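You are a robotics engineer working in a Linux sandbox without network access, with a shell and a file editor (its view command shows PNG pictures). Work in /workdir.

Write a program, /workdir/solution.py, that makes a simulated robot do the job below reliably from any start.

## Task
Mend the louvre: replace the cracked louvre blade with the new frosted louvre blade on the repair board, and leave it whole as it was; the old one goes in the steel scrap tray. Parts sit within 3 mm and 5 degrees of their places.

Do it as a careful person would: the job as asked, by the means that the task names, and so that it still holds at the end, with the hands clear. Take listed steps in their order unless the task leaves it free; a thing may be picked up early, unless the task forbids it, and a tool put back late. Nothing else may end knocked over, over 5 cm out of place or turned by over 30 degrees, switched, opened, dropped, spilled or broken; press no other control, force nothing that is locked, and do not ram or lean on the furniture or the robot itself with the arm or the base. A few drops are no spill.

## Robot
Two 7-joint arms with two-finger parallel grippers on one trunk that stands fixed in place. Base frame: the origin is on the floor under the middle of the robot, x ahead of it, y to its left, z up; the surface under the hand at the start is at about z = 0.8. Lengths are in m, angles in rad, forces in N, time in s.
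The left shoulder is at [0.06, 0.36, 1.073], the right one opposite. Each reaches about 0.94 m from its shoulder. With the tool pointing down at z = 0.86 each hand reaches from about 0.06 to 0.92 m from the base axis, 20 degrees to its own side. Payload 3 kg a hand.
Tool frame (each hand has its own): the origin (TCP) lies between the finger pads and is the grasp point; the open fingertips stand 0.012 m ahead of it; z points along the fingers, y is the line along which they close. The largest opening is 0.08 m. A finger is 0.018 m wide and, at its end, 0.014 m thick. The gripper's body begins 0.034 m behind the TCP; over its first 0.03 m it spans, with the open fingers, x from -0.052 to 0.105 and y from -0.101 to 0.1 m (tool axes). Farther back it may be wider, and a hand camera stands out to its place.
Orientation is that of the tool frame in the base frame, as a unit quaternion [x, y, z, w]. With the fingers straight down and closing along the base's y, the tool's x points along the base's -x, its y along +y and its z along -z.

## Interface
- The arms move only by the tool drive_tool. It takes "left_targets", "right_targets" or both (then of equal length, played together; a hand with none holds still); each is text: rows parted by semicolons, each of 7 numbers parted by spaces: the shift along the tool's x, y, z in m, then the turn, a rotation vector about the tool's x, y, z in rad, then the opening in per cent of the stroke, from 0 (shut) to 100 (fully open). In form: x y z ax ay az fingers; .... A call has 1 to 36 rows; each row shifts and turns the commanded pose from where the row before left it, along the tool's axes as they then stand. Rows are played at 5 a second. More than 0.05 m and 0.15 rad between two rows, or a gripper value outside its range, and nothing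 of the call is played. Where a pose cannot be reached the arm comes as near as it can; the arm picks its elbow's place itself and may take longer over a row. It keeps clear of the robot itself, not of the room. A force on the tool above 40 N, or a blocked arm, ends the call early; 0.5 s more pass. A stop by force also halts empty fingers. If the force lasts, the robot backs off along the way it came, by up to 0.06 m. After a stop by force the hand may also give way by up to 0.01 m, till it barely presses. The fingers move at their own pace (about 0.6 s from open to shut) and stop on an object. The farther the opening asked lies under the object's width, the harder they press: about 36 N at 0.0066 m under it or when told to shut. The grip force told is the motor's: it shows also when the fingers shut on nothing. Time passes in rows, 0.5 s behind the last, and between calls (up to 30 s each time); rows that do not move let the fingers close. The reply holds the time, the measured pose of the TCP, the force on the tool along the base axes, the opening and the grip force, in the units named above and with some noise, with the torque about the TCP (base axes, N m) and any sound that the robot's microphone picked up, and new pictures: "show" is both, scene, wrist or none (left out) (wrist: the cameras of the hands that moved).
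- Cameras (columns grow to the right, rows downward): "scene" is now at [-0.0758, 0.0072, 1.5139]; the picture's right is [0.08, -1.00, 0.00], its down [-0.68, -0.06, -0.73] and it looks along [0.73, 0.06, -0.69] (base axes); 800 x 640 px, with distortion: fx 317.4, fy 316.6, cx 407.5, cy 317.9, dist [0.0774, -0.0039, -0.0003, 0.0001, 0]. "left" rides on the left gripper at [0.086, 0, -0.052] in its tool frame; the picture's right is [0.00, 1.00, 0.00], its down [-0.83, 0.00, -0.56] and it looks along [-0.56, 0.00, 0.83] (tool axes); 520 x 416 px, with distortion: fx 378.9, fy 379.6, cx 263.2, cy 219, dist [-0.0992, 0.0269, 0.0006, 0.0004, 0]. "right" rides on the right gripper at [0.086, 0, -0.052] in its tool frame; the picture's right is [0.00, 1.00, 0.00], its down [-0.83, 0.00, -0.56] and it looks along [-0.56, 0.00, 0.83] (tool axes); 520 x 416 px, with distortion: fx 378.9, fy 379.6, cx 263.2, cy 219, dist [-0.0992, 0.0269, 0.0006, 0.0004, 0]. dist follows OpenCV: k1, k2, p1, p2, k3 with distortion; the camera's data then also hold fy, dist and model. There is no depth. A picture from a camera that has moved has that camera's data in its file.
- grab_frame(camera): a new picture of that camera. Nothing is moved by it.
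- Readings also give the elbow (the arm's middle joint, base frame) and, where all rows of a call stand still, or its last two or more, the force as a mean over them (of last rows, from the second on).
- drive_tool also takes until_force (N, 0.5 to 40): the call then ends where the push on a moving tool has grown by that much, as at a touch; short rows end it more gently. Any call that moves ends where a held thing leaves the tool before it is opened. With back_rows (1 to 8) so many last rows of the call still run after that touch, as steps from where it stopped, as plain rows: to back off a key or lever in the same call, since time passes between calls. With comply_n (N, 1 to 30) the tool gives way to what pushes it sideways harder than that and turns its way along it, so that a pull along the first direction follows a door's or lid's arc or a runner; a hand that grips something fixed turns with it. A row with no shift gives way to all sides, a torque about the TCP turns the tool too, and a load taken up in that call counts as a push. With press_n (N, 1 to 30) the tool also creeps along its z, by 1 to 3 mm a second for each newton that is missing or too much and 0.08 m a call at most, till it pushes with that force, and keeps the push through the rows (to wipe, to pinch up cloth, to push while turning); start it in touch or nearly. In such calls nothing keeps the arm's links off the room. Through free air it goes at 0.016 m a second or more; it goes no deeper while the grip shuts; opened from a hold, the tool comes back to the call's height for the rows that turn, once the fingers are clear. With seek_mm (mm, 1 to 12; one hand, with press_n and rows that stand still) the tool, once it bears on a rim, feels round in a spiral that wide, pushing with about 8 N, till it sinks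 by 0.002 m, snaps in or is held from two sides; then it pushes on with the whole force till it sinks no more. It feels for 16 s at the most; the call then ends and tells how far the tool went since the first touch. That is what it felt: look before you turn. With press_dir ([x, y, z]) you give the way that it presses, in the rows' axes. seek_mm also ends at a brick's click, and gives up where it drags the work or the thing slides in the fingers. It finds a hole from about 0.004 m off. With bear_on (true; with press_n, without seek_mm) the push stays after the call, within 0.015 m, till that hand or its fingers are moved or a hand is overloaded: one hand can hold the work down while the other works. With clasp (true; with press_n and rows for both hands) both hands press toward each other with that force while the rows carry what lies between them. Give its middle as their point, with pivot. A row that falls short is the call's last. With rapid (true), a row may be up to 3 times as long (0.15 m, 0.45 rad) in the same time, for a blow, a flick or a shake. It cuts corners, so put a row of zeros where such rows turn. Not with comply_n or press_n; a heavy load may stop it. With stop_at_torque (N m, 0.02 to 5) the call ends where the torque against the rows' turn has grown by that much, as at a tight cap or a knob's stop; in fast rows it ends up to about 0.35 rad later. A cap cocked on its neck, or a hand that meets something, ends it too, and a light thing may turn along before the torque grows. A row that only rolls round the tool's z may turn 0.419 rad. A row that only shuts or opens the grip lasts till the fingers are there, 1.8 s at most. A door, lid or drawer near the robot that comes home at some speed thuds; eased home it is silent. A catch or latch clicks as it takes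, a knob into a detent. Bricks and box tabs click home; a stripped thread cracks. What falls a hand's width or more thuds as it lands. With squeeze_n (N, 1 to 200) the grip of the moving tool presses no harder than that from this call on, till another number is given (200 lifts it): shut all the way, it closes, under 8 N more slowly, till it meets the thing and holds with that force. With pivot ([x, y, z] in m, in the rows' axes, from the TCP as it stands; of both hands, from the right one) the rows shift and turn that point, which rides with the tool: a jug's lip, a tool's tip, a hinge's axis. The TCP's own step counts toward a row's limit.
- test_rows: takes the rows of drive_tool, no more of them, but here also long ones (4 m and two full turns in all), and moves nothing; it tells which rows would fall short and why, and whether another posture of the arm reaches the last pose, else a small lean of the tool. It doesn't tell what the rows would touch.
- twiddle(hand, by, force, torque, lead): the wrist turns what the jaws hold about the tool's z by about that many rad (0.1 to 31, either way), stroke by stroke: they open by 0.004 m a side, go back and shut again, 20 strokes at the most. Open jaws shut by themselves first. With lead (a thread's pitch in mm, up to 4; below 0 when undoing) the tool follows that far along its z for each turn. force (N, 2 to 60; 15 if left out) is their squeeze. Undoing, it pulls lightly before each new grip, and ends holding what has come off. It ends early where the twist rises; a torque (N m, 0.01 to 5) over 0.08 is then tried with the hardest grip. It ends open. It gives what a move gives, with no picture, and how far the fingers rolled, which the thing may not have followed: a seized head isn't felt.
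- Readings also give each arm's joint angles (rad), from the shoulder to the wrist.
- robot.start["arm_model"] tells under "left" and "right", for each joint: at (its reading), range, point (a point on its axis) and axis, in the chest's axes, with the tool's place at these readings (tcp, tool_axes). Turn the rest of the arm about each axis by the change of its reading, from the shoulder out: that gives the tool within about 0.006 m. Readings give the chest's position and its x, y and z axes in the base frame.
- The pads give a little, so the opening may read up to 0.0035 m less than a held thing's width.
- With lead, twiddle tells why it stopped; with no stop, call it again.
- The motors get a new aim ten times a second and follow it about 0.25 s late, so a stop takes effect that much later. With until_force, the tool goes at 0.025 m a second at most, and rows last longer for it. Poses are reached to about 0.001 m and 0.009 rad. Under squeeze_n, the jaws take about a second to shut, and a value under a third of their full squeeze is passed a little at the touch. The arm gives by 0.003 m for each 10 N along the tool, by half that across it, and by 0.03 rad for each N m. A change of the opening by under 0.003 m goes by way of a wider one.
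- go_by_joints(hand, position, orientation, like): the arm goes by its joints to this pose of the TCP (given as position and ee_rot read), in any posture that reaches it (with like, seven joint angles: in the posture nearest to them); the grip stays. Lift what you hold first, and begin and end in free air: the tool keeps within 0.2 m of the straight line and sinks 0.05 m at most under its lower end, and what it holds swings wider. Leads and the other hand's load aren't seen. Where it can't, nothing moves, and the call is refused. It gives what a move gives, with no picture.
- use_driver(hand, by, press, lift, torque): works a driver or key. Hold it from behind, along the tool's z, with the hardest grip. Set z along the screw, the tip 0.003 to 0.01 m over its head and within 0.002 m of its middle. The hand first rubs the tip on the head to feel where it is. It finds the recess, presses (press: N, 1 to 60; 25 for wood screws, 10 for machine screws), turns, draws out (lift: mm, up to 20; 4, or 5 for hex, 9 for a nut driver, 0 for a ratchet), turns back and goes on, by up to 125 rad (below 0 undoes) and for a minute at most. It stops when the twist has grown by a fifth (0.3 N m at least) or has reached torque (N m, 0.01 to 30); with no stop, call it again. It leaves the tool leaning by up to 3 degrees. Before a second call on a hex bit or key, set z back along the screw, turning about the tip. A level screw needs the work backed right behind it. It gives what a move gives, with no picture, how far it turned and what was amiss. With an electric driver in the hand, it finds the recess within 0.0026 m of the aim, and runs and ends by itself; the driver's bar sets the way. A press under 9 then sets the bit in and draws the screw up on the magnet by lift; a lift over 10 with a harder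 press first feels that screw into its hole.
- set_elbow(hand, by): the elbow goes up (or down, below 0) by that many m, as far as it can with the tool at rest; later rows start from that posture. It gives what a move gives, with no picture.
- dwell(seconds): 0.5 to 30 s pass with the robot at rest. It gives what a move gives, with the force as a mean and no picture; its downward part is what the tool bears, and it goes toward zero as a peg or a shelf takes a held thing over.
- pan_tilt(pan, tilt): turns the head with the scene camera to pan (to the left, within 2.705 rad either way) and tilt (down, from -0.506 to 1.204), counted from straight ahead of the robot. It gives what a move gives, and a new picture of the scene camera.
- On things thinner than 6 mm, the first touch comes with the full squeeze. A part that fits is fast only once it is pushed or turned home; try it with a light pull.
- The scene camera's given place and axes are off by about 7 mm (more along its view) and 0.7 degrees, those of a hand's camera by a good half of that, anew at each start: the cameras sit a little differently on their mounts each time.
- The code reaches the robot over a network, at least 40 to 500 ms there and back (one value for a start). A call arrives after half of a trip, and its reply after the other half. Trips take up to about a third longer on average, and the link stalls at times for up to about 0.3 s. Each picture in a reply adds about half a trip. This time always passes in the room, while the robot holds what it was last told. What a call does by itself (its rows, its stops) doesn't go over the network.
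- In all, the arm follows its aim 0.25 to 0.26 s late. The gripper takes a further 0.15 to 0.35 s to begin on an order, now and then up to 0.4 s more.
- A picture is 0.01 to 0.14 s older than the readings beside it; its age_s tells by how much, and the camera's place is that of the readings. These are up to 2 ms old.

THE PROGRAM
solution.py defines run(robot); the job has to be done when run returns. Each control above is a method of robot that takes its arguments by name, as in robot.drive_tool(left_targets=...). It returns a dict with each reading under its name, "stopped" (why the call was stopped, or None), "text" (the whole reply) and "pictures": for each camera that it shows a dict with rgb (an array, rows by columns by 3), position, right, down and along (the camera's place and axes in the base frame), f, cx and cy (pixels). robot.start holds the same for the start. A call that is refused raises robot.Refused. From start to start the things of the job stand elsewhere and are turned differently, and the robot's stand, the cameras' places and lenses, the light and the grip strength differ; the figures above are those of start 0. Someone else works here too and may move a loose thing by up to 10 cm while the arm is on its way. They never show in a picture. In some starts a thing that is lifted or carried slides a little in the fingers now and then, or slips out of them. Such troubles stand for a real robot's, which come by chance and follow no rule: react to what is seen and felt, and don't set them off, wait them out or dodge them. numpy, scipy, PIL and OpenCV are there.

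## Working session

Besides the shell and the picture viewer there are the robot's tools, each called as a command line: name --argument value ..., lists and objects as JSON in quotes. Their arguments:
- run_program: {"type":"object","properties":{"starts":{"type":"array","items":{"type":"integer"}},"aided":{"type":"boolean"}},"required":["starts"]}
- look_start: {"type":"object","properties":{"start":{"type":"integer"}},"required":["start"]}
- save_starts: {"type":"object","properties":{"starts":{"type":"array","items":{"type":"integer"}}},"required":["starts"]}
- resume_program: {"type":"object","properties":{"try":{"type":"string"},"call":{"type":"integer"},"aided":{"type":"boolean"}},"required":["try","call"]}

Start 0 reads:
clock: 0.0
left_position: [0.5537, 0.3699, 1.2268]
left_ee_rot: [0.0, 1.0, 0.0, 0.0]
left_contact_force: [0.3, 0.4, 0.7]
left_ft_torque: [-0.02, 0.02, 0.03]
left_finger_gap: 0.0801
left_gripper_force: 0.1
left_joint angles: [-0.005, -0.211, -0.012, 1.906, -0.003, 1.447, -0.017]
left_elbow: [0.0749, 0.3614, 1.3992]
right_position: [0.6216, -0.1488, 1.2009]
right_ee_rot: [0.0, 1.0, 0.0, 0.0]
right_contact_force: [-0.3, -0.2, -0.4]
right_ft_torque: [0.03, 0.01, 0.0]
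right_finger_gap: 0.0801
right_gripper_force: 0.1
right_joint angles: [0.283, 0.124, 0.084, 1.58, -0.01, 1.44, 0.367]
right_elbow: [0.1717, -0.3213, 1.3767]
chest position: [0.0, -0.0, 1.0732]
chest axes: [[1.0, -0.0002, 0.0], [0.0002, 1.0, 0.0], [0.0, 0.0, 1.0]]
head pan, tilt: [0.08, 0.756]
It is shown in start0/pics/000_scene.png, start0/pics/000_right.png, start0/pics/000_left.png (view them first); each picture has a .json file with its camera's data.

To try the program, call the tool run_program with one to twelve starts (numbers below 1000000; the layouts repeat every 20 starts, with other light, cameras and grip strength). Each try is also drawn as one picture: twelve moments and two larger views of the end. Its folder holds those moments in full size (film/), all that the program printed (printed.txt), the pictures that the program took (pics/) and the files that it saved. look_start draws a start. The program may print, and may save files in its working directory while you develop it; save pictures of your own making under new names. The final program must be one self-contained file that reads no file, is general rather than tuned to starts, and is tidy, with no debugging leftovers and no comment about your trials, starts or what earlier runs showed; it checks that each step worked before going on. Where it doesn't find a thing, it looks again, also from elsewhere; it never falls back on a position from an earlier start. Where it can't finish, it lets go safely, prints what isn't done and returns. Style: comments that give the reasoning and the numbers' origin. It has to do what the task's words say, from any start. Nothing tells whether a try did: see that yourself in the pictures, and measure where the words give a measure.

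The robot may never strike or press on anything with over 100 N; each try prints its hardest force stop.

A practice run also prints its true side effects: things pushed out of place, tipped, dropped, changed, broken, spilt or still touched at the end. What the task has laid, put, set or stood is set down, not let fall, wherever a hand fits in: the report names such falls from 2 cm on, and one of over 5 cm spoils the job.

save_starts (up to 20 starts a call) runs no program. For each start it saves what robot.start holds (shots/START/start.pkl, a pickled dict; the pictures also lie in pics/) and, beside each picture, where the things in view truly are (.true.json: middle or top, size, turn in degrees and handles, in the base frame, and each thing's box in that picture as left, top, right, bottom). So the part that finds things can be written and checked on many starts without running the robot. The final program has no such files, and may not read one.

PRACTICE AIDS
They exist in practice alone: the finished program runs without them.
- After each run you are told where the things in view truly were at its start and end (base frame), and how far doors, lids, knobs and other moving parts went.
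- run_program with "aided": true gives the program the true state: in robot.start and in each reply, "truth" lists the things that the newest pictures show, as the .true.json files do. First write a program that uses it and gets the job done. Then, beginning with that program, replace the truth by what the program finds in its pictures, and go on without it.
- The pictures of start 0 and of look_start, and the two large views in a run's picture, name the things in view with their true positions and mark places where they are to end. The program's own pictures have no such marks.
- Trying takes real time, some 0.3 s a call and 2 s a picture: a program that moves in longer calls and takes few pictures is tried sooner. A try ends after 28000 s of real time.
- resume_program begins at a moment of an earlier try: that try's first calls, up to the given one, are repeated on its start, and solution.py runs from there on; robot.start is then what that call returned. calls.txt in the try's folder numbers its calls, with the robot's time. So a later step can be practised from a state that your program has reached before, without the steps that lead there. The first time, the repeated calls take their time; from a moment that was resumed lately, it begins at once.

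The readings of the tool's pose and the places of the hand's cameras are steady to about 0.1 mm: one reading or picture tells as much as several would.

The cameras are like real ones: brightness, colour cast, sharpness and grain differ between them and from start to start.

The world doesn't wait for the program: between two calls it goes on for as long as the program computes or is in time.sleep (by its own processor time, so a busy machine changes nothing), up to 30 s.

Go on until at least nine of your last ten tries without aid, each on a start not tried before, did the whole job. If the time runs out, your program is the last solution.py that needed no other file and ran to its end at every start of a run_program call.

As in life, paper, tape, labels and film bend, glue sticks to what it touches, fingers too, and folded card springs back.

```bash
cd /workdir; ls -laR . | head -50; cat start0/pics/*.json
```

```text
.:
total 16
drwxr-xr-x  4 agent agent 4096 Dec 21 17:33 .
drwxr-xr-x 22 root  root  4096 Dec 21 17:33 ..
drwxr-xr-x  2 agent agent 4096 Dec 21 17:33 pics
drwxr-xr-x  3 agent agent 4096 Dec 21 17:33 start0

./pics:
total 8
drwxr-xr-x 2 agent agent 4096 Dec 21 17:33 .
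drwxr-xr-x 4 agent agent 4096 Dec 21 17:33 ..

./start0:
total 12
drwxr-xr-x 3 agent agent 4096 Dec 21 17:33 .
drwxr-xr-x 4 agent agent 4096 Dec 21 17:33 ..
drwxr-xr-x 2 agent agent 4096 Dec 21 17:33 pics

./start0/pics:
total 1228
drwxr-xr-x 2 agent agent   4096 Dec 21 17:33 .
drwxr-xr-x 3 agent agent   4096 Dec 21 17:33 ..
-rw-r--r-- 1 agent agent    271 Jan  1  1970 000_left.json
-rw-r--r-- 1 agent agent 300525 Jan  1  1970 000_left.png
-rw-r--r-- 1 agent agent    275 Jan  1  1970 000_right.json
-rw-r--r-- 1 agent agent 278736 Jan  1  1970 000_right.png
-rw-r--r-- 1 agent agent    276 Jan  1  1970 000_scene.json
-rw-r--r-- 1 agent agent 649416 Jan  1  1970 000_scene.png
{"position": [0.4679, 0.3704, 1.2772], "right": [0.0004, 1.0, 0.0002], "down": [0.8273, -0.0005, 0.5619], "along": [0.5619, -0.0, -0.8273], "f": 378.9, "cx": 263.2, "cy": 219.0, "fy": 379.6, "dist": [-0.0992, 0.0269, 0.0006, 0.0004, 0], "model": "radial", "age_s": 0.076}{"position": [0.5352, -0.1488, 1.2532], "right": [0.0004, 1.0, 0.0002], "down": [0.8272, -0.0004, 0.5618], "along": [0.5618, -0.0001, -0.8272], "f": 378.9, "cx": 263.2, "cy": 219.0, "fy": 379.6, "dist": [-0.0992, 0.0269, 0.0006, 0.0004, 0], "model": "radial", "age_s": 0.092}{"position": [-0.0758, 0.0072, 1.5139], "right": [0.0806, -0.9967, 0.0], "down": [-0.6838, -0.0553, -0.7276], "along": [0.7252, 0.0586, -0.6861], "f": 317.4, "cx": 407.5, "cy": 317.9, "fy": 316.6, "dist": [0.0774, -0.0039, -0.0003, 0.0001, 0], "model": "radial", "age_s": 0.1}
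```

View /workdir/start0/pics/000_scene.png

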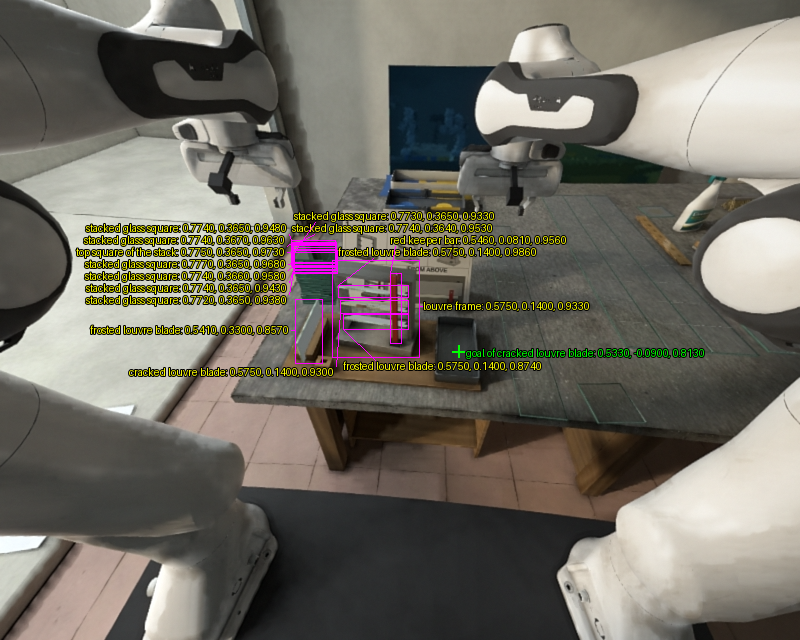

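View /workdir/start0/pics/000_right.png

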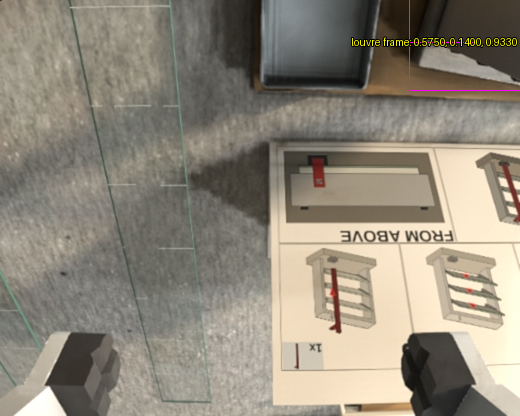

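View /workdir/start0/pics/000_left.png

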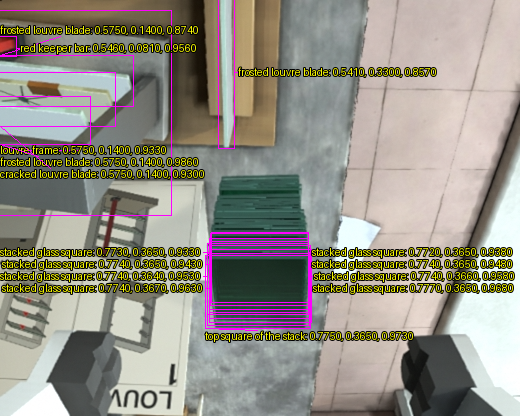

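save_starts --starts '[0,1,2,3,4,5,6,7,8,9,10,11,12,13,14,15,16,17,18,19]'

```text
shots/0: start.pkl, pics/000_scene.true.json, pics/000_right.true.json, pics/000_left.true.json
shots/1: start.pkl, pics/000_scene.true.json, pics/000_right.true.json, pics/000_left.true.json
shots/2: start.pkl, pics/000_scene.true.json, pics/000_right.true.json, pics/000_left.true.json
shots/3: start.pkl, pics/000_scene.true.json, pics/000_right.true.json, pics/000_left.true.json
shots/4: start.pkl, pics/000_scene.true.json, pics/000_right.true.json, pics/000_left.true.json
shots/5: start.pkl, pics/000_scene.true.json, pics/000_right.true.json, pics/000_left.true.json
shots/6: start.pkl, pics/000_scene.true.json, pics/000_right.true.json, pics/000_left.true.json
shots/7: start.pkl, pics/000_scene.true.json, pics/000_right.true.json, pics/000_left.true.json
shots/8: start.pkl, pics/000_scene.true.json, pics/000_right.true.json, pics/000_left.true.json
shots/9: start.pkl, pics/000_scene.true.json, pics/000_right.true.json, pics/000_left.true.json
shots/10: start.pkl, pics/000_scene.true.json, pics/000_right.true.json, pics/000_left.true.json
shots/11: start.pkl, pics/000_scene.true.json, pics/000_right.true.json, pics/000_left.true.json
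shots/12: start.pkl, pics/000_scene.true.json, pics/000_right.true.json, pics/000_left.true.json
shots/13: start.pkl, pics/000_scene.true.json, pics/000_right.true.json, pics/000_left.true.json
shots/14: start.pkl, pics/000_scene.true.json, pics/000_right.true.json, pics/000_left.true.json
shots/15: start.pkl, pics/000_scene.true.json, pics/000_right.true.json, pics/000_left.true.json
shots/16: start.pkl, pics/000_scene.true.json, pics/000_right.true.json, pics/000_left.true.json
shots/17: start.pkl, pics/000_scene.true.json, pics/000_right.true.json, pics/000_left.true.json
shots/18: start.pkl, pics/000_scene.true.json, pics/000_right.true.json, pics/000_left.true.json
shots/19: start.pkl, pics/000_scene.true.json, pics/000_right.true.json, pics/000_left.true.json
```

```bash
cd /workdir; ls -R shots | head -40; nproc; free -g; python3 -c "import cv2, numpy, scipy; print(cv2.__version__, numpy.__version__, scipy.__version__)"; pip list 2>/dev/null
```

```text
shots:
0
1
10
11
12
13
14
15
16
17
18
19
2
3
4
5
6
7
8
9

shots/0:
pics
start.pkl

shots/0/pics:
000_left.json
000_left.png
000_left.true.json
000_right.json
000_right.png
000_right.true.json
000_scene.json
000_scene.png
000_scene.true.json

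shots/1:
pics
start.pkl
2
               total        used        free      shared  buff/cache   available
Mem:               3           0           3           0           0           3
Swap:              0           0           0
4.12.0 2.3.5 1.16.1
```

```bash
cd /workdir; cat shots/0/pics/000_scene.true.json; echo; python3 -c "
import pickle
d=pickle.load(open('shots/0/start.pkl','rb'))
for k,v in d.items():
    if k=='pictures':
        for c,p in v.items(): print(c,{a:(b.shape if hasattr(b,'shape') and a=='rgb' else b) for a,b in p.items()})
    else: print(k,repr(v))
"
```

```text
{"time_s": 0.0, "things": [{"name": "louvre frame", "centre": [0.575, 0.14, 0.933], "size": [0.224, 0.12, 0.249], "yaw": -97.0, "tilt": 0, "foot_top_z": [0.809, 1.058], "box": [332, 260, 419, 357]}, {"name": "frosted louvre blade", "centre": [0.575, 0.14, 0.874], "size": [0.18, 0.08, 0.005], "yaw": -97.0, "tilt": 35, "foot_top_z": [0.849, 0.899], "box": [343, 314, 408, 329]}, {"name": "frosted louvre blade", "centre": [0.541, 0.33, 0.857], "size": [0.18, 0.08, 0.005], "yaw": -1.0, "tilt": 90, "foot_top_z": [0.817, 0.897], "box": [295, 299, 322, 363]}, {"name": "frosted louvre blade", "centre": [0.575, 0.14, 0.986], "size": [0.18, 0.08, 0.005], "yaw": -97.0, "tilt": 35, "foot_top_z": [0.961, 1.011], "box": [338, 285, 408, 297]}, {"name": "red keeper bar", "centre": [0.546, 0.081, 0.956], "size": [0.016, 0.05, 0.241], "yaw": -97.0, "tilt": 0, "foot_top_z": [0.835, 1.076], "box": [390, 273, 401, 343]}, {"name": "cracked louvre blade", "centre": [0.575, 0.14, 0.93], "size": [0.18, 0.08, 0.005], "yaw": -97.0, "tilt": 35, "foot_top_z": [0.905, 0.955], "box": [340, 300, 408, 313]}, {"name": "steel scrap tray", "top": [0.533, -0.09, 0.813], "size": [0.109, 0.219], "yaw": -91.0}, {"name": "top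 square of the stack", "centre": [0.775, 0.365, 0.973], "size": [0.109, 0.109, 0.005], "yaw": -89.0, "tilt": 1, "foot_top_z": [0.97, 0.976], "box": [291, 240, 335, 262]}, {"name": "stacked glass square", "centre": [0.777, 0.365, 0.968], "size": [0.109, 0.109, 0.005], "yaw": -90.0, "tilt": 1, "foot_top_z": [0.965, 0.971], "box": [292, 242, 336, 263]}, {"name": "stacked glass square", "centre": [0.774, 0.367, 0.963], "size": [0.109, 0.109, 0.005], "yaw": -90.0, "tilt": 1, "foot_top_z": [0.96, 0.966], "box": [291, 243, 335, 265]}, {"name": "stacked glass square", "centre": [0.774, 0.366, 0.958], "size": [0.109, 0.109, 0.005], "yaw": -90.0, "tilt": 1, "foot_top_z": [0.955, 0.961], "box": [292, 244, 336, 266]}, {"name": "stacked glass square", "centre": [0.774, 0.364, 0.953], "size": [0.109, 0.109, 0.005], "yaw": -89.0, "tilt": 1, "foot_top_z": [0.95, 0.956], "box": [292, 245, 336, 267]}, {"name": "stacked glass square", "centre": [0.774, 0.365, 0.948], "size": [0.109, 0.109, 0.005], "yaw": -89.0, "tilt": 1, "foot_top_z": [0.945, 0.951], "box": [293, 247, 336, 269]}, {"name": "stacked glass square", "centre": [0.774, 0.365, 0.943], "size": [0.109, 0.109, 0.005], "yaw": -89.0, "tilt": 1, "foot_top_z": [0.94, 0.946], "box": [293, 249, 336, 270]}, {"name": "stacked glass square", "centre": [0.772, 0.365, 0.938], "size": [0.109, 0.109, 0.005], "yaw": -89.0, "tilt": 1, "foot_top_z": [0.935, 0.941], "box": [293, 250, 337, 272]}, {"name": "stacked glass square", "centre": [0.773, 0.365, 0.933], "size": [0.109, 0.109, 0.005], "yaw": -89.0, "tilt": 1, "foot_top_z": [0.93, 0.937], "box": [294, 252, 337, 273]}]}
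stopped None
text 'clock: 0.0\nleft_position: [0.5537, 0.3699, 1.2268]\nleft_ee_rot: [0.0, 1.0, 0.0, 0.0]\nleft_contact_force: [0.3, 0.4, 0.7]\nleft_ft_torque: [-0.02, 0.02, 0.03]\nleft_finger_gap: 0.0801\nleft_gripper_force: 0.1\nleft_joint angles: [-0.005, -0.211, -0.012, 1.906, -0.003, 1.447, -0.017]\nleft_elbow: [0.0749, 0.3614, 1.3992]\nright_position: [0.6216, -0.1488, 1.2009]\nright_ee_rot: [0.0, 1.0, 0.0, 0.0]\nright_contact_force: [-0.3, -0.2, -0.4]\nright_ft_torque: [0.03, 0.01, 0.0]\nright_finger_gap: 0.0801\nright_gripper_force: 0.1\nright_joint angles: [0.283, 0.124, 0.084, 1.58, -0.01, 1.44, 0.367]\nright_elbow: [0.1717, -0.3213, 1.3767]\nchest position: [0.0, -0.0, 1.0732]\nchest axes: [[1.0, -0.0002, 0.0], [0.0002, 1.0, 0.0], [0.0, 0.0, 1.0]]\nhead pan, tilt: [0.08, 0.756]'
clock 0.0
left_position [0.5537, 0.3699, 1.2268]
left_ee_rot [0.0, 1.0, 0.0, 0.0]
left_contact_force [0.3, 0.4, 0.7]
left_ft_torque [-0.02, 0.02, 0.03]
left_finger_gap 0.0801
left_gripper_force 0.1
left_joint angles [-0.005, -0.211, -0.012, 1.906, -0.003, 1.447, -0.017]
left_elbow [0.0749, 0.3614, 1.3992]
right_position [0.6216, -0.1488, 1.2009]
right_ee_rot [0.0, 1.0, 0.0, 0.0]
right_contact_force [-0.3, -0.2, -0.4]
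right_ft_torque [0.03, 0.01, 0.0]
right_finger_gap 0.0801
right_gripper_force 0.1
right_joint angles [0.283, 0.124, 0.084, 1.58, -0.01, 1.44, 0.367]
right_elbow [0.1717, -0.3213, 1.3767]
chest position [0.0, -0.0, 1.0732]
chest axes [[1.0, -0.0002, 0.0], [0.0002, 1.0, 0.0], [0.0, 0.0, 1.0]]
head pan, tilt [0.08, 0.756]
scene {'position': array([-0.0758,  0.0072,  1.5139]), 'right': array([ 0.0806, -0.9967,  0.    ]), 'down': array([-0.6838, -0.0553, -0.7276]), 'along': array([ 0.7252,  0.0586, -0.6861]), 'f': 317.4, 'cx': 407.5, 'cy': 317.9, 'fy': 316.6, 'dist': array([ 0.0774, -0.0039, -0.0003,  0.0001,  0.    ]), 'model': 'radial', 'age_s': 0.1, 'rgb': (640, 800, 3)}
right {'position': array([ 0.5352, -0.1488,  1.2532]), 'right': array([4.e-04, 1.e+00, 2.e-04]), 'down': array([ 8.272e-01, -4.000e-04,  5.618e-01]), 'along': array([ 5.618e-01, -1.000e-04, -8.272e-01]), 'f': 378.9, 'cx': 263.2, 'cy': 219.0, 'fy': 379.6, 'dist': array([-0.0992,  0.0269,  0.0006,  0.0004,  0.    ]), 'model': 'radial', 'age_s': 0.092, 'rgb': (416, 520, 3)}
left {'position': array([0.4679, 0.3704, 1.2772]), 'right': array([4.e-04, 1.e+00, 2.e-04]), 'down': array([ 8.273e-01, -5.000e-04,  5.619e-01]), 'along': array([ 0.5619, -0.    , -0.8273]), 'f': 378.9, 'cx': 263.2, 'cy': 219.0, 'fy': 379.6, 'dist': array([-0.0992,  0.0269,  0.0006,  0.0004,  0.    ]), 'model': 'radial', 'age_s': 0.076, 'rgb': (416, 520, 3)}
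arm_model {'left': {'at': [-0.00576, -0.21066, -0.01274, 1.9052, -0.00262, 1.44705, -0.01798], 'range': [[-2.86234, 2.86234], [-1.72788, 1.72788], [-2.86234, 2.86234], [0.10472, 3.03687], [-2.86234, 2.86234], [-0.57596, 3.12414], [-3.64774, 2.07694]], 'point': [[0.06, 0.36, 0.0], [0.06, 0.36, 0.0], [-0.0061, 0.3596, 0.309], [0.0746, 0.3611, 0.3263], [0.4658, 0.3683, 0.3607], [0.4658, 0.3683, 0.3607], [0.5538, 0.3699, 0.2537]], 'axis': [[0.0, 0.0, -1.0], [-0.0057, 1.0, 0.0], [0.2091, 0.0012, -0.9779], [-0.0182, 0.9998, -0.0027], [-0.9922, -0.0177, 0.1235], [-0.0179, 0.9998, 0.0], [0.0001, 0.0, 1.0]], 'slides': [False, False, False, False, False, False, False], 'tcp': [0.5538, 0.3699, 0.1537], 'tool_axes': [[-1.0, 0.0001, 0.0001], [0.0001, 1.0, 0.0], [-0.0001, 0.0, -1.0]]}, 'right': {'at': [0.28239, 0.12374, 0.0836, 1.57917, -0.0103, 1.43902, 0.36687], 'range': [[-2.86234, 2.86234], [-1.72788, 1.72788], [-2.86234, 2.86234], [0.10472, 3.03687], [-2.86234, 2.86234], [-0.57596, 3.12414], [-3.64774, 2.07694]], 'point': [[0.06, -0.36, 0.0], [0.06, -0.36, 0.0], [0.0975, -0.3491, 0.3136], [0.1739, -0.3198, 0.3034], [0.5397, -0.1802, 0.3348], [0.5397, -0.1802, 0.3348], [0.6218, -0.1487, 0.2278]], 'axis': [[0.0, 0.0, 1.0], [-0.2787, 0.9604, 0.0], [0.1186, 0.0344, 0.9923], [-0.3572, 0.934, 0.0103], [0.9254, 0.3554, -0.1313], [-0.3585, 0.9335, 0.0], [0.0, 0.0, -1.0]], 'slides': [False, False, False, False, False, False, False], 'tcp': [0.6218, -0.1487, 0.1278], 'tool_axes': [[-1.0, 0.0002, 0.0], [0.0002, 1.0, 0.0], [0.0, 0.0, -1.0]]}}
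```

```bash
cd /workdir; mkdir -p v; python3 -c "
import cv2,numpy as np
im=cv2.imread('shots/0/pics/000_scene.png')
cv2.imwrite('v/a.png',cv2.resize(im[190:410,260:520],None,fx=4.5,fy=4.5,interpolation=cv2.INTER_CUBIC))
for j in range(2):
  ims=[cv2.imread(f'shots/{i}/pics/000_scene.png')[130:450,200:600] for i in range(j*10,j*10+10)]
  ims+= [ims[0]*0]*2
  cv2.imwrite(f'v/all{j}.png',np.vstack([np.hstack(ims[k*4:k*4+4]) for k in range(3)]))
"
```

```text
(no output)
```

View /workdir/v/a.png

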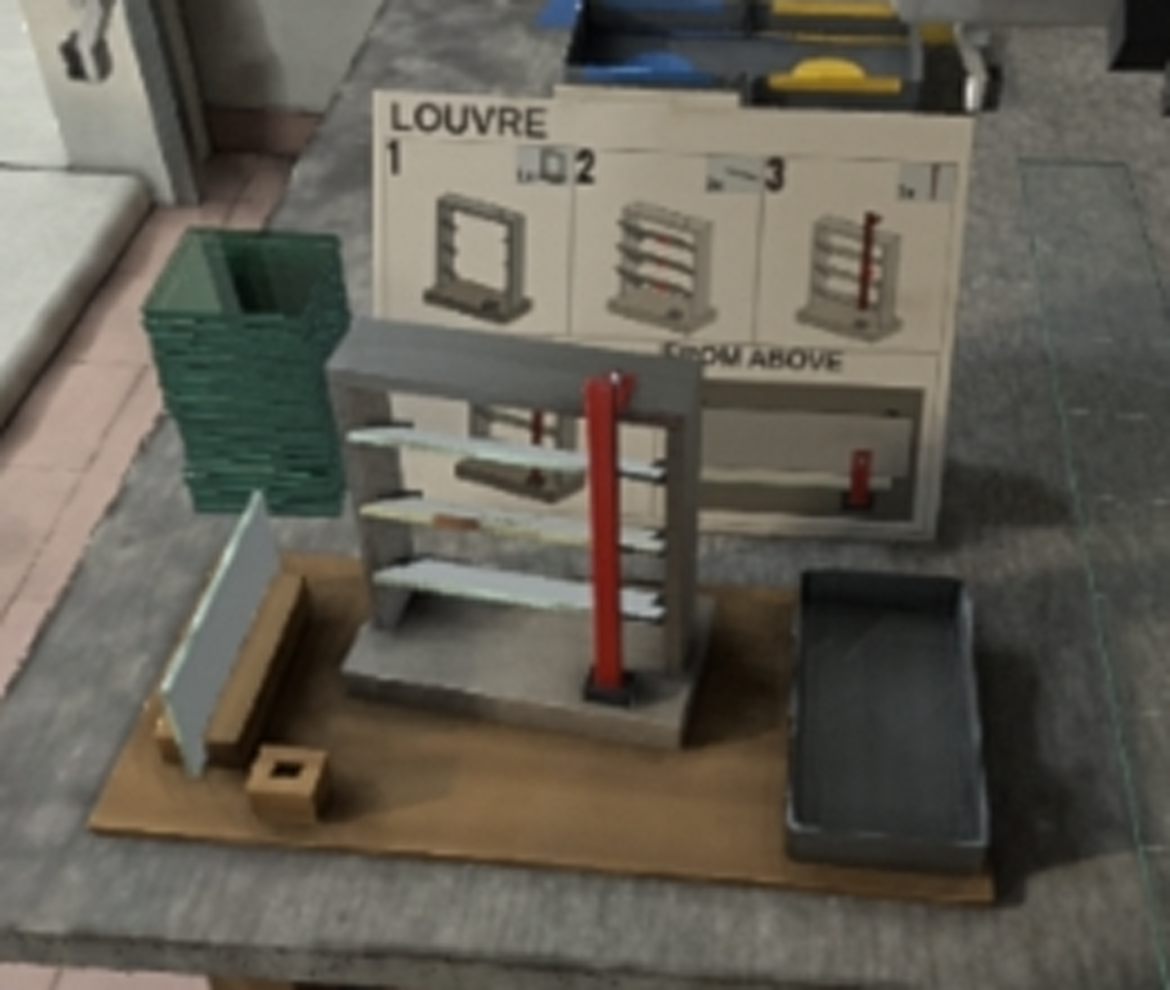

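View /workdir/v/all0.png

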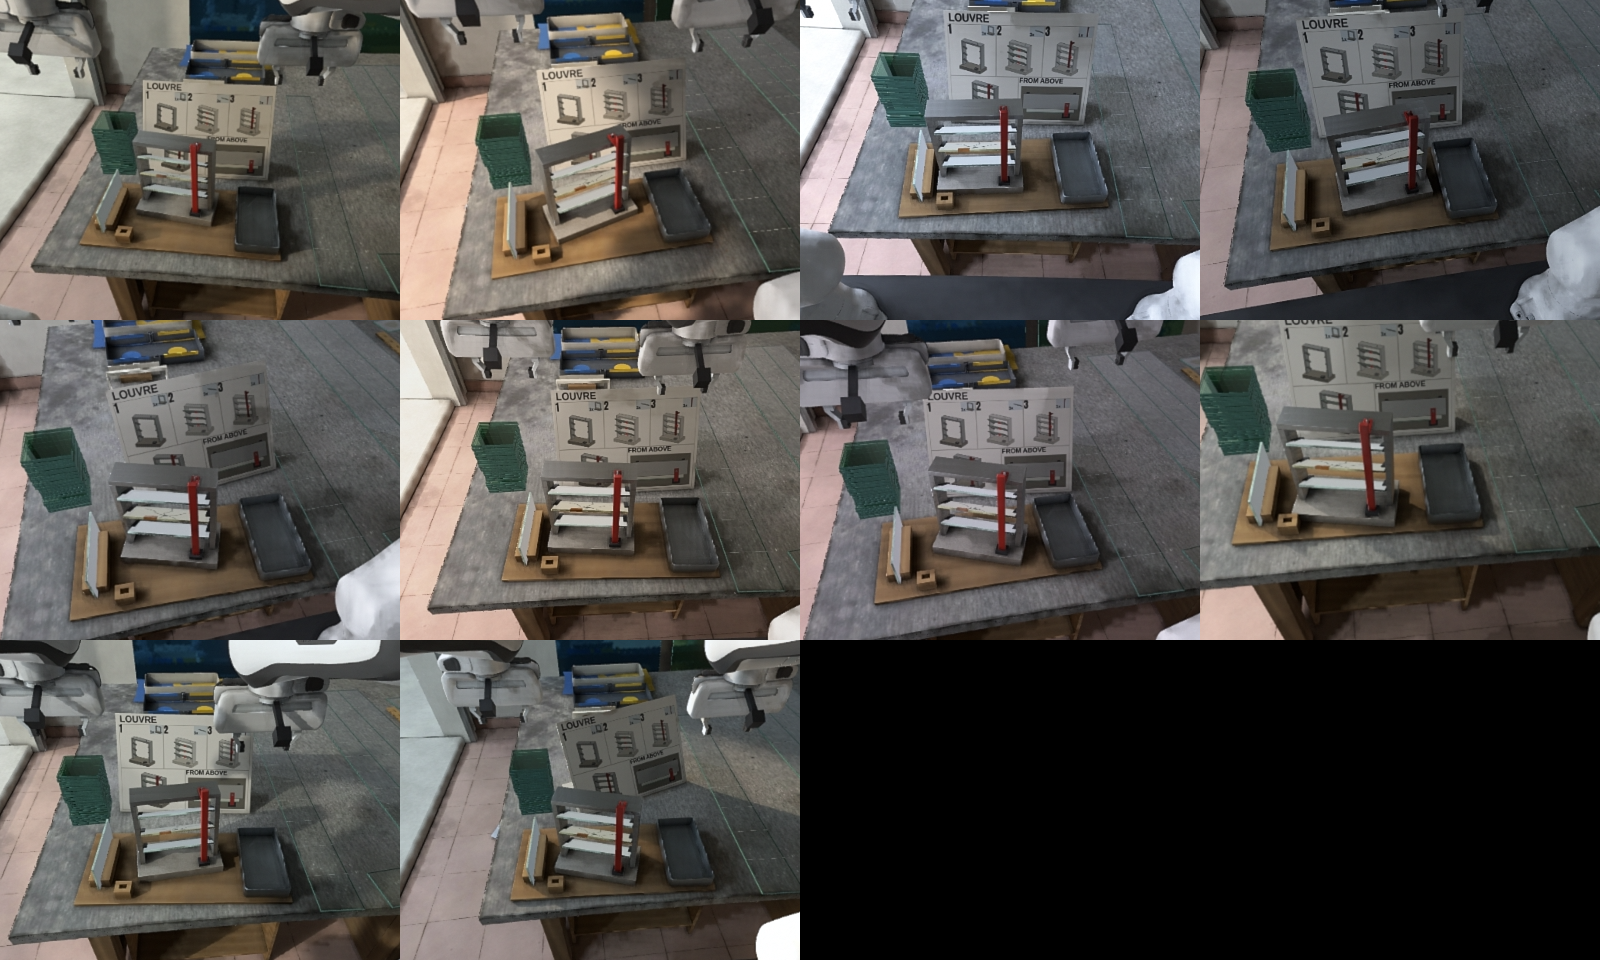

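View /workdir/v/all1.png

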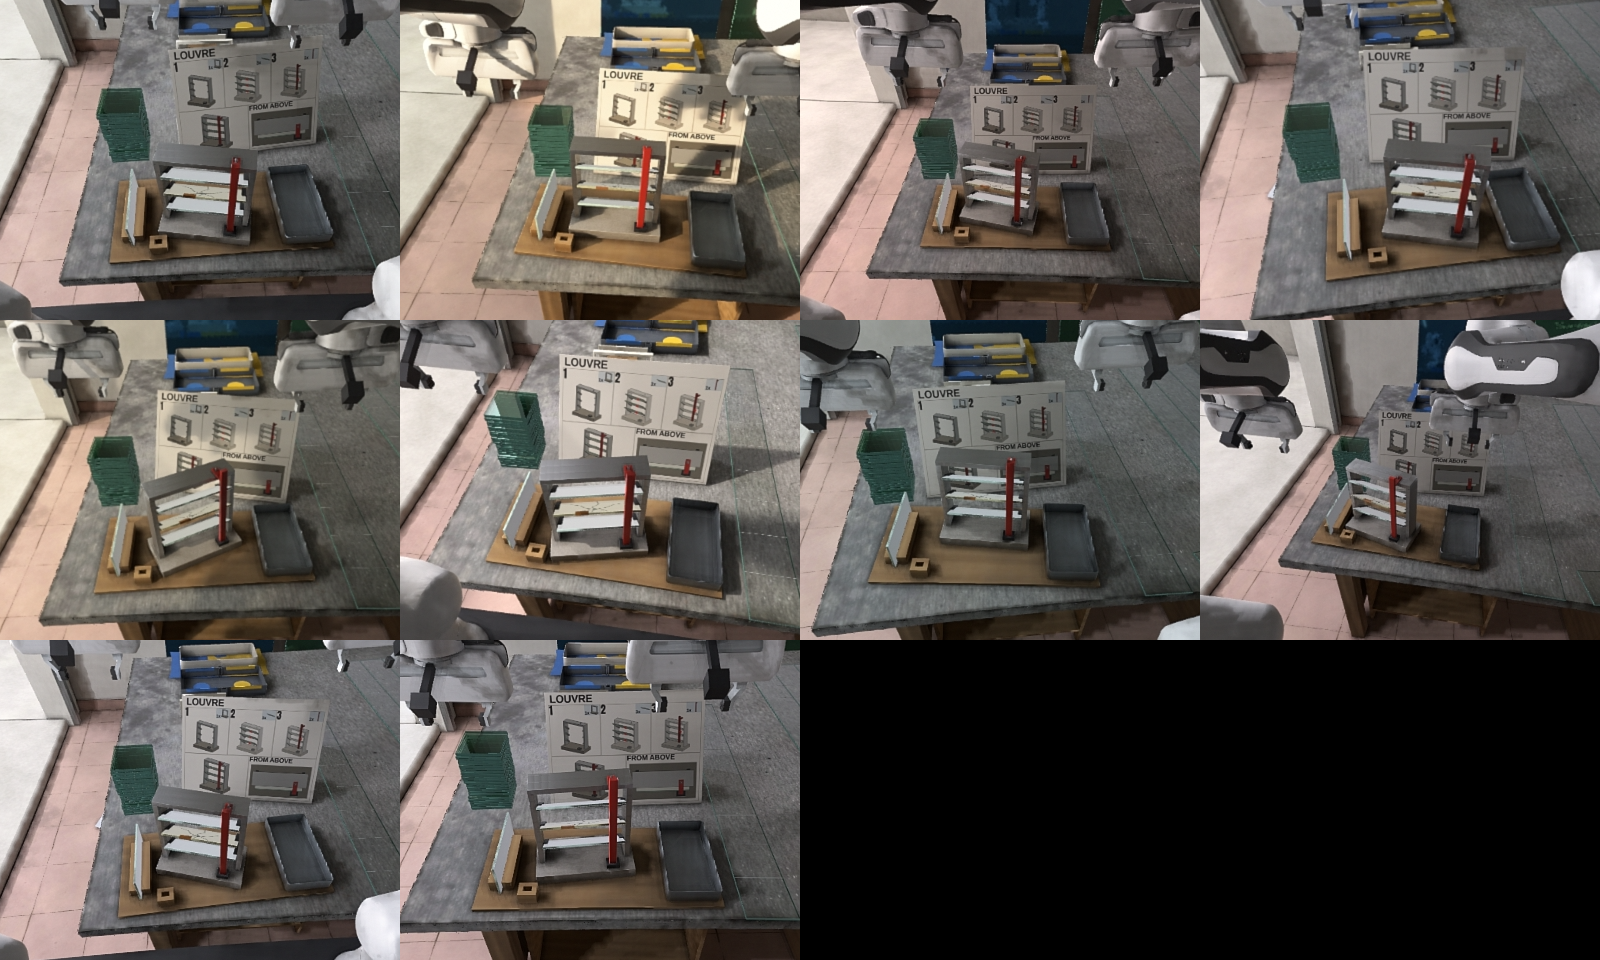

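```bash
cd /workdir; python3 -c "
import json,pickle,numpy as np
for i in range(20):
    t=json.load(open(f'shots/{i}/pics/000_scene.true.json'))['things']
    d=pickle.load(open(f'shots/{i}/start.pkl','rb'))
    print('--',i,d['left_position'],d['right_position'],d['chest position'],d['head pan, tilt'],d['pictures']['scene']['position'],d['pictures']['scene']['f'],d['pictures']['left']['f'],d['pictures']['right']['f'])
    for x in t:
        if 'stacked' in x['name']: continue
        if 'frosted' in x['name'] and x['tilt']<80: continue
        print('   ',x['name'],x.get('centre',x.get('top')),x['size'],x['yaw'],x.get('tilt'),x.get('foot_top_z'))
"
```

```text
-- 0 [0.5537, 0.3699, 1.2268] [0.6216, -0.1488, 1.2009] [0.0, -0.0, 1.0732] [0.08, 0.756] [-0.0758  0.0072  1.5139] 317.4 378.9 378.9
    louvre frame [0.575, 0.14, 0.933] [0.224, 0.12, 0.249] -97.0 0 [0.809, 1.058]
    frosted louvre blade [0.541, 0.33, 0.857] [0.18, 0.08, 0.005] -1.0 90 [0.817, 0.897]
    red keeper bar [0.546, 0.081, 0.956] [0.016, 0.05, 0.241] -97.0 0 [0.835, 1.076]
    cracked louvre blade [0.575, 0.14, 0.93] [0.18, 0.08, 0.005] -97.0 35 [0.905, 0.955]
    steel scrap tray [0.533, -0.09, 0.813] [0.109, 0.219] -91.0 None None
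    top square of the stack [0.775, 0.365, 0.973] [0.109, 0.109, 0.005] -89.0 1 [0.97, 0.976]
-- 1 [0.5337, 0.0978, 1.257] [0.5, -0.3165, 1.2326] [-0.0001, 0.0, 1.0729] [-0.15, 0.815] [-0.0794 -0.0127  1.5088] 319.0 378.9 378.9
    louvre frame [0.476, -0.05, 0.933] [0.224, 0.12, 0.249] -72.0 0 [0.809, 1.058]
    frosted louvre blade [0.448, 0.144, 0.857] [0.18, 0.08, 0.005] 2.0 90 [0.817, 0.897]
    red keeper bar [0.474, -0.116, 0.956] [0.016, 0.05, 0.241] -72.0 0 [0.835, 1.076]
    cracked louvre blade [0.476, -0.05, 0.93] [0.18, 0.08, 0.005] -72.0 35 [0.905, 0.955]
    steel scrap tray [0.465, -0.276, 0.813] [0.109, 0.219] -88.0 None None
    top square of the stack [0.675, 0.166, 0.973] [0.109, 0.109, 0.005] -89.0 1 [0.97, 0.976]
-- 2 [0.5769, 0.372, 1.1541] [0.5926, -0.2033, 1.2292] [-0.0, -0.0001, 1.0732] [0.026, 0.972] [-0.0881  0.002   1.4959] 308.7 378.9 378.9
    louvre frame [0.422, 0.075, 0.933] [0.224, 0.12, 0.249] -87.0 0 [0.809, 1.058]
    frosted louvre blade [0.418, 0.23, 0.857] [0.18, 0.08, 0.005] 4.0 90 [0.817, 0.897]
    red keeper bar [0.404, 0.012, 0.956] [0.016, 0.05, 0.241] -87.0 0 [0.835, 1.076]
    cracked louvre blade [0.422, 0.075, 0.93] [0.18, 0.08, 0.005] -87.0 35 [0.905, 0.955]
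    steel scrap tray [0.45, -0.189, 0.813] [0.109, 0.219] -86.0 None None
    top square of the stack [0.675, 0.315, 0.973] [0.109, 0.109, 0.005] -89.0 1 [0.97, 0.976]
-- 3 [0.6355, 0.2644, 1.1925] [0.5762, -0.235, 1.1485] [-0.0001, 0.0, 1.073] [-0.161, 0.981] [-0.0896 -0.0121  1.4953] 323.7 378.9 378.9
    louvre frame [0.391, -0.026, 0.933] [0.224, 0.12, 0.249] -84.0 0 [0.809, 1.058]
    frosted louvre blade [0.385, 0.193, 0.857] [0.18, 0.08, 0.005] 0.0 90 [0.817, 0.897]
    red keeper bar [0.376, -0.09, 0.956] [0.016, 0.05, 0.241] -84.0 0 [0.835, 1.076]
    cracked louvre blade [0.391, -0.026, 0.93] [0.18, 0.08, 0.005] -84.0 35 [0.905, 0.955]
    steel scrap tray [0.385, -0.227, 0.813] [0.109, 0.219] -90.0 None None
    top square of the stack [0.625, 0.215, 0.973] [0.109, 0.109, 0.005] -89.0 1 [0.97, 0.976]
-- 4 [0.604, 0.1175, 1.2555] [0.601, -0.2919, 1.2484] [-0.0001, 0.0, 1.073] [-0.223, 0.888] [-0.0847 -0.0179  1.5027] 334.6 378.9 378.9
    louvre frame [0.381, -0.036, 0.933] [0.224, 0.12, 0.249] -108.0 0 [0.809, 1.058]
    frosted louvre blade [0.367, 0.143, 0.857] [0.18, 0.08, 0.005] -3.0 90 [0.817, 0.897]
    red keeper bar [0.342, -0.089, 0.956] [0.016, 0.05, 0.241] -108.0 0 [0.835, 1.076]
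    cracked louvre blade [0.381, -0.036, 0.93] [0.18, 0.08, 0.005] -108.0 35 [0.905, 0.955]
    steel scrap tray [0.348, -0.277, 0.813] [0.109, 0.219] -93.0 None None
    top square of the stack [0.625, 0.215, 0.973] [0.109, 0.109, 0.005] -89.0 1 [0.97, 0.976]
-- 5 [0.5867, 0.1619, 1.1893] [0.5482, -0.2039, 1.1673] [0.0002, 0.0002, 1.0729] [-0.058, 0.859] [-0.0811 -0.0047  1.5051] 308.9 378.9 378.9
    louvre frame [0.426, 0.004, 0.933] [0.224, 0.12, 0.249] -95.0 0 [0.809, 1.058]
    frosted louvre blade [0.428, 0.171, 0.857] [0.18, 0.08, 0.005] -2.0 90 [0.817, 0.897]
    red keeper bar [0.399, -0.056, 0.956] [0.016, 0.05, 0.241] -95.0 0 [0.835, 1.076]
    cracked louvre blade [0.426, 0.004, 0.93] [0.18, 0.08, 0.005] -95.0 35 [0.905, 0.955]
    steel scrap tray [0.413, -0.249, 0.813] [0.109, 0.219] -92.0 None None
    top square of the stack [0.675, 0.265, 0.973] [0.109, 0.109, 0.005] -89.0 1 [0.97, 0.976]
-- 6 [0.4731, 0.1072, 1.2101] [0.568, -0.3083, 1.2399] [-0.0001, 0.0, 1.0732] [-0.168, 0.775] [-0.0776 -0.0146  1.5121] 346.8 378.9 378.9
    louvre frame [0.515, -0.056, 0.933] [0.224, 0.12, 0.249] -111.0 0 [0.809, 1.058]
    frosted louvre blade [0.504, 0.148, 0.857] [0.18, 0.08, 0.005] 1.0 90 [0.817, 0.897]
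    red keeper bar [0.473, -0.107, 0.956] [0.016, 0.05, 0.241] -111.0 0 [0.835, 1.076]
    cracked louvre blade [0.515, -0.056, 0.93] [0.18, 0.08, 0.005] -111.0 35 [0.905, 0.955]
    steel scrap tray [0.508, -0.272, 0.813] [0.109, 0.219] -89.0 None None
    top square of the stack [0.725, 0.215, 0.973] [0.109, 0.109, 0.005] -89.0 1 [0.97, 0.976]
-- 7 [0.555, 0.3283, 1.2238] [0.4987, -0.1921, 1.1846] [-0.0001, -0.0002, 1.0732] [-0.103, 0.885] [-0.083  -0.0083  1.5029] 398.9 378.9 378.9
    louvre frame [0.515, 0.058, 0.933] [0.224, 0.12, 0.249] -100.0 0 [0.809, 1.058]
    frosted louvre blade [0.553, 0.245, 0.857] [0.18, 0.08, 0.005] -1.0 90 [0.817, 0.897]
    red keeper bar [0.482, 0.001, 0.956] [0.016, 0.05, 0.241] -100.0 0 [0.835, 1.076]
    cracked louvre blade [0.515, 0.058, 0.93] [0.18, 0.08, 0.005] -100.0 35 [0.905, 0.955]
    steel scrap tray [0.546, -0.175, 0.813] [0.109, 0.219] -91.0 None None
    top square of the stack [0.775, 0.316, 0.973] [0.109, 0.109, 0.005] -89.0 1 [0.97, 0.976]
-- 8 [0.5877, 0.228, 1.1792] [0.496, -0.1814, 1.1838] [-0.0, 0.0, 1.0731] [-0.103, 0.754] [-0.0757 -0.009   1.5141] 334.0 378.9 378.9
    louvre frame [0.535, -0.001, 0.933] [0.224, 0.12, 0.249] -85.0 0 [0.809, 1.058]
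    frosted louvre blade [0.536, 0.195, 0.857] [0.18, 0.08, 0.005] -4.0 90 [0.817, 0.897]
    red keeper bar [0.519, -0.065, 0.956] [0.016, 0.05, 0.241] -85.0 0 [0.835, 1.076]
    cracked louvre blade [0.535, -0.001, 0.93] [0.18, 0.08, 0.005] -85.0 35 [0.905, 0.955]
    steel scrap tray [0.505, -0.224, 0.813] [0.109, 0.219] -94.0 None None
    top square of the stack [0.775, 0.266, 0.973] [0.109, 0.109, 0.005] -89.0 1 [0.97, 0.976]
-- 9 [0.6259, 0.1803, 1.159] [0.5425, -0.3395, 1.1492] [0.0, -0.0001, 1.0729] [-0.084, 0.824] [-0.0793 -0.0072  1.508 ] 300.9 378.9 378.9
    louvre frame [0.437, -0.024, 0.933] [0.224, 0.12, 0.249] -107.0 0 [0.809, 1.058]
    frosted louvre blade [0.461, 0.154, 0.857] [0.18, 0.08, 0.005] -2.0 90 [0.817, 0.897]
    red keeper bar [0.398, -0.078, 0.956] [0.016, 0.05, 0.241] -107.0 0 [0.835, 1.076]
    cracked louvre blade [0.437, -0.024, 0.93] [0.18, 0.08, 0.005] -107.0 35 [0.905, 0.955]
    steel scrap tray [0.445, -0.266, 0.813] [0.109, 0.219] -92.0 None None
    top square of the stack [0.725, 0.166, 0.973] [0.109, 0.109, 0.005] -89.0 1 [0.97, 0.976]
-- 10 [0.5199, 0.131, 1.2251] [0.4758, -0.2275, 1.2045] [-0.0002, -0.0, 1.0729] [-0.04, 0.913] [-0.0843 -0.0032  1.5005] 315.9 378.9 378.9
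    louvre frame [0.339, -0.006, 0.933] [0.224, 0.12, 0.249] -99.0 0 [0.809, 1.058]
    frosted louvre blade [0.359, 0.177, 0.857] [0.18, 0.08, 0.005] 2.0 90 [0.817, 0.897]
    red keeper bar [0.308, -0.064, 0.956] [0.016, 0.05, 0.241] -99.0 0 [0.835, 1.076]
    cracked louvre blade [0.339, -0.006, 0.93] [0.18, 0.08, 0.005] -99.0 35 [0.905, 0.955]
    steel scrap tray [0.376, -0.243, 0.813] [0.109, 0.219] -88.0 None None
    top square of the stack [0.625, 0.215, 0.973] [0.109, 0.109, 0.005] -89.0 1 [0.97, 0.976]
-- 11 [0.6063, 0.2799, 1.1551] [0.5679, -0.2731, 1.1559] [-0.0, 0.0002, 1.0729] [0.058, 0.737] [-0.0747  0.0051  1.5156] 362.7 378.9 378.9
    louvre frame [0.584, 0.021, 0.933] [0.224, 0.12, 0.249] -92.0 0 [0.809, 1.058]
    frosted louvre blade [0.594, 0.197, 0.857] [0.18, 0.08, 0.005] -4.0 90 [0.817, 0.897]
    red keeper bar [0.56, -0.04, 0.956] [0.016, 0.05, 0.241] -92.0 0 [0.835, 1.076]
    cracked louvre blade [0.584, 0.021, 0.93] [0.18, 0.08, 0.005] -92.0 35 [0.905, 0.955]
    steel scrap tray [0.565, -0.222, 0.813] [0.109, 0.219] -94.0 None None
    top square of the stack [0.825, 0.216, 0.973] [0.109, 0.109, 0.005] -89.0 1 [0.97, 0.976]
-- 12 [0.5363, 0.2104, 1.2223] [0.558, -0.2699, 1.2155] [0.0, 0.0, 1.0731] [0.037, 0.785] [-0.077   0.0032  1.5113] 291.6 378.9 378.9
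    louvre frame [0.5, 0.039, 0.933] [0.224, 0.12, 0.249] -103.0 0 [0.809, 1.058]
    frosted louvre blade [0.502, 0.207, 0.857] [0.18, 0.08, 0.005] 0.0 90 [0.817, 0.897]
    red keeper bar [0.466, -0.017, 0.956] [0.016, 0.05, 0.241] -103.0 0 [0.835, 1.076]
    cracked louvre blade [0.5, 0.039, 0.93] [0.18, 0.08, 0.005] -103.0 35 [0.905, 0.955]
    steel scrap tray [0.503, -0.213, 0.813] [0.109, 0.219] -90.0 None None
    top square of the stack [0.725, 0.266, 0.973] [0.109, 0.109, 0.005] -89.0 1 [0.97, 0.976]
-- 13 [0.5809, 0.0714, 1.2179] [0.4696, -0.4672, 1.2404] [-0.0001, 0.0001, 1.0728] [-0.126, 0.866] [-0.082  -0.0103  1.5045] 334.8 378.9 378.9
    louvre frame [0.381, -0.118, 0.933] [0.224, 0.12, 0.249] -105.0 0 [0.809, 1.058]
    frosted louvre blade [0.386, 0.084, 0.857] [0.18, 0.08, 0.005] 1.0 90 [0.817, 0.897]
    red keeper bar [0.345, -0.172, 0.956] [0.016, 0.05, 0.241] -105.0 0 [0.835, 1.076]
    cracked louvre blade [0.382, -0.118, 0.93] [0.18, 0.08, 0.005] -105.0 35 [0.905, 0.955]
    steel scrap tray [0.393, -0.336, 0.813] [0.109, 0.219] -89.0 None None
    top square of the stack [0.625, 0.165, 0.973] [0.109, 0.109, 0.005] -89.0 1 [0.97, 0.976]
-- 14 [0.6346, 0.266, 1.1822] [0.5028, -0.2316, 1.2061] [0.0, -0.0, 1.073] [-0.026, 0.784] [-0.0768 -0.0023  1.5114] 329.8 378.9 378.9
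    louvre frame [0.49, 0.032, 0.933] [0.224, 0.12, 0.249] -65.0 0 [0.809, 1.058]
    frosted louvre blade [0.483, 0.223, 0.857] [0.18, 0.08, 0.005] 2.0 90 [0.817, 0.897]
    red keeper bar [0.496, -0.034, 0.956] [0.016, 0.05, 0.241] -65.0 0 [0.835, 1.076]
    cracked louvre blade [0.49, 0.032, 0.93] [0.18, 0.08, 0.005] -65.0 35 [0.905, 0.955]
    steel scrap tray [0.495, -0.197, 0.813] [0.109, 0.219] -88.0 None None
    top square of the stack [0.725, 0.265, 0.973] [0.109, 0.109, 0.005] -89.0 1 [0.97, 0.976]
-- 15 [0.3935, 0.3405, 1.1751] [0.5553, -0.0711, 1.2534] [-0.0, 0.0001, 1.073] [0.134, 0.915] [-0.085   0.0107  1.5005] 326.9 378.9 378.9
    louvre frame [0.35, 0.097, 0.933] [0.224, 0.12, 0.249] -78.0 0 [0.809, 1.058]
    frosted louvre blade [0.377, 0.29, 0.857] [0.18, 0.08, 0.005] -2.0 90 [0.817, 0.897]
    red keeper bar [0.342, 0.032, 0.956] [0.016, 0.05, 0.241] -78.0 0 [0.835, 1.076]
    cracked louvre blade [0.35, 0.098, 0.93] [0.18, 0.08, 0.005] -78.0 35 [0.905, 0.955]
    steel scrap tray [0.361, -0.129, 0.813] [0.109, 0.219] -92.0 None None
    top square of the stack [0.625, 0.366, 0.973] [0.109, 0.109, 0.005] -89.0 1 [0.97, 0.976]
-- 16 [0.4986, 0.2052, 1.1615] [0.5271, -0.3165, 1.2055] [0.0001, 0.0, 1.0731] [-0.108, 0.794] [-0.0779 -0.0094  1.5104] 343.7 378.9 378.9
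    louvre frame [0.528, -0.044, 0.933] [0.224, 0.12, 0.249] -101.0 0 [0.809, 1.058]
    frosted louvre blade [0.514, 0.171, 0.857] [0.18, 0.08, 0.005] -7.0 90 [0.817, 0.897]
    red keeper bar [0.494, -0.1, 0.956] [0.016, 0.05, 0.241] -101.0 0 [0.835, 1.076]
    cracked louvre blade [0.528, -0.044, 0.93] [0.18, 0.08, 0.005] -101.0 35 [0.905, 0.955]
    steel scrap tray [0.46, -0.246, 0.813] [0.109, 0.219] -97.0 None None
    top square of the stack [0.725, 0.216, 0.973] [0.109, 0.109, 0.005] -89.0 1 [0.97, 0.976]
-- 17 [0.4849, 0.4511, 1.1525] [0.5699, -0.0414, 1.1633] [-0.0002, 0.0001, 1.0728] [0.161, 0.747] [-0.0761  0.0142  1.5146] 286.7 378.9 378.9
    louvre frame [0.568, 0.191, 0.933] [0.224, 0.12, 0.249] -107.0 0 [0.809, 1.058]
    frosted louvre blade [0.601, 0.354, 0.857] [0.18, 0.08, 0.005] -3.0 90 [0.817, 0.897]
    red keeper bar [0.53, 0.138, 0.956] [0.016, 0.05, 0.241] -107.0 0 [0.835, 1.076]
    cracked louvre blade [0.568, 0.191, 0.93] [0.18, 0.08, 0.005] -107.0 35 [0.905, 0.955]
    steel scrap tray [0.581, -0.066, 0.813] [0.109, 0.219] -93.0 None None
    steel scrap tray [0.581, -0.066, 0.826] [0.115, 0.225, 0.035] -93.0 0 [0.809, 0.844]
    top square of the stack [0.825, 0.365, 0.973] [0.109, 0.109, 0.005] -89.0 1 [0.97, 0.976]
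-- 18 [0.5029, 0.1725, 1.2547] [0.5588, -0.3755, 1.2227] [0.0001, 0.0001, 1.073] [-0.07, 0.878] [-0.0823 -0.0058  1.5035] 300.8 378.9 378.9
    louvre frame [0.363, -0.017, 0.933] [0.224, 0.12, 0.249] -106.0 0 [0.809, 1.058]
    frosted louvre blade [0.351, 0.148, 0.857] [0.18, 0.08, 0.005] 3.0 90 [0.817, 0.897]
    red keeper bar [0.325, -0.07, 0.956] [0.016, 0.05, 0.241] -106.0 0 [0.835, 1.076]
    cracked louvre blade [0.363, -0.017, 0.93] [0.18, 0.08, 0.005] -106.0 35 [0.905, 0.955]
    steel scrap tray [0.375, -0.271, 0.813] [0.109, 0.219] -87.0 None None
    top square of the stack [0.625, 0.166, 0.973] [0.109, 0.109, 0.005] -89.0 1 [0.97, 0.976]
-- 19 [0.5333, 0.247, 1.1942] [0.4676, -0.13, 1.2508] [0.0, 0.0, 1.0731] [-0.01, 0.754] [-7.540e-02 -1.000e-03  1.514e+00] 394.8 378.9 378.9
    louvre frame [0.559, 0.05, 0.933] [0.224, 0.12, 0.249] -84.0 0 [0.809, 1.058]
    frosted louvre blade [0.549, 0.232, 0.857] [0.18, 0.08, 0.005] 0.0 90 [0.817, 0.897]
    red keeper bar [0.543, -0.013, 0.956] [0.016, 0.05, 0.241] -84.0 0 [0.835, 1.076]
    cracked louvre blade [0.559, 0.05, 0.93] [0.18, 0.08, 0.005] -84.0 35 [0.905, 0.955]
    steel scrap tray [0.549, -0.188, 0.813] [0.109, 0.219] -90.0 None None
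    top square of the stack [0.825, 0.316, 0.973] [0.109, 0.109, 0.005] -89.0 1 [0.97, 0.976]
```

look_start --start 1

```text
clock: 0.0
left_position: [0.5337, 0.0978, 1.257]
left_ee_rot: [0.0, 1.0, 0.0, 0.0]
left_contact_force: [0.3, 0.6, 0.7]
left_ft_torque: [-0.02, 0.05, -0.02]
left_finger_gap: 0.08
left_gripper_force: 0.0
left_joint angles: [0.394, -0.049, 0.106, 1.648, 0.005, 1.541, 0.501]
left_elbow: [0.1183, 0.3272, 1.3929]
right_position: [0.5, -0.3165, 1.2326]
right_ee_rot: [0.0, 1.0, 0.0, 0.0]
right_contact_force: [-0.3, 0.2, -0.3]
right_ft_torque: [0.01, 0.0, 0.0]
right_finger_gap: 0.08
right_gripper_force: 0.1
right_joint angles: [0.002, -0.368, 0.08, 2.042, 0.028, 1.468, 0.073]
right_elbow: [0.023, -0.3508, 1.3959]
chest position: [-0.0001, 0.0, 1.0729]
chest axes: [[1.0, 0.0, 0.0], [0.0, 1.0, 0.0], [0.0, 0.0, 1.0]]
head pan, tilt: [-0.15, 0.815]
pictures: runs/002_start1/pics/000_scene.png, runs/002_start1/pics/000_right.png, runs/002_start1/pics/000_left.png
```

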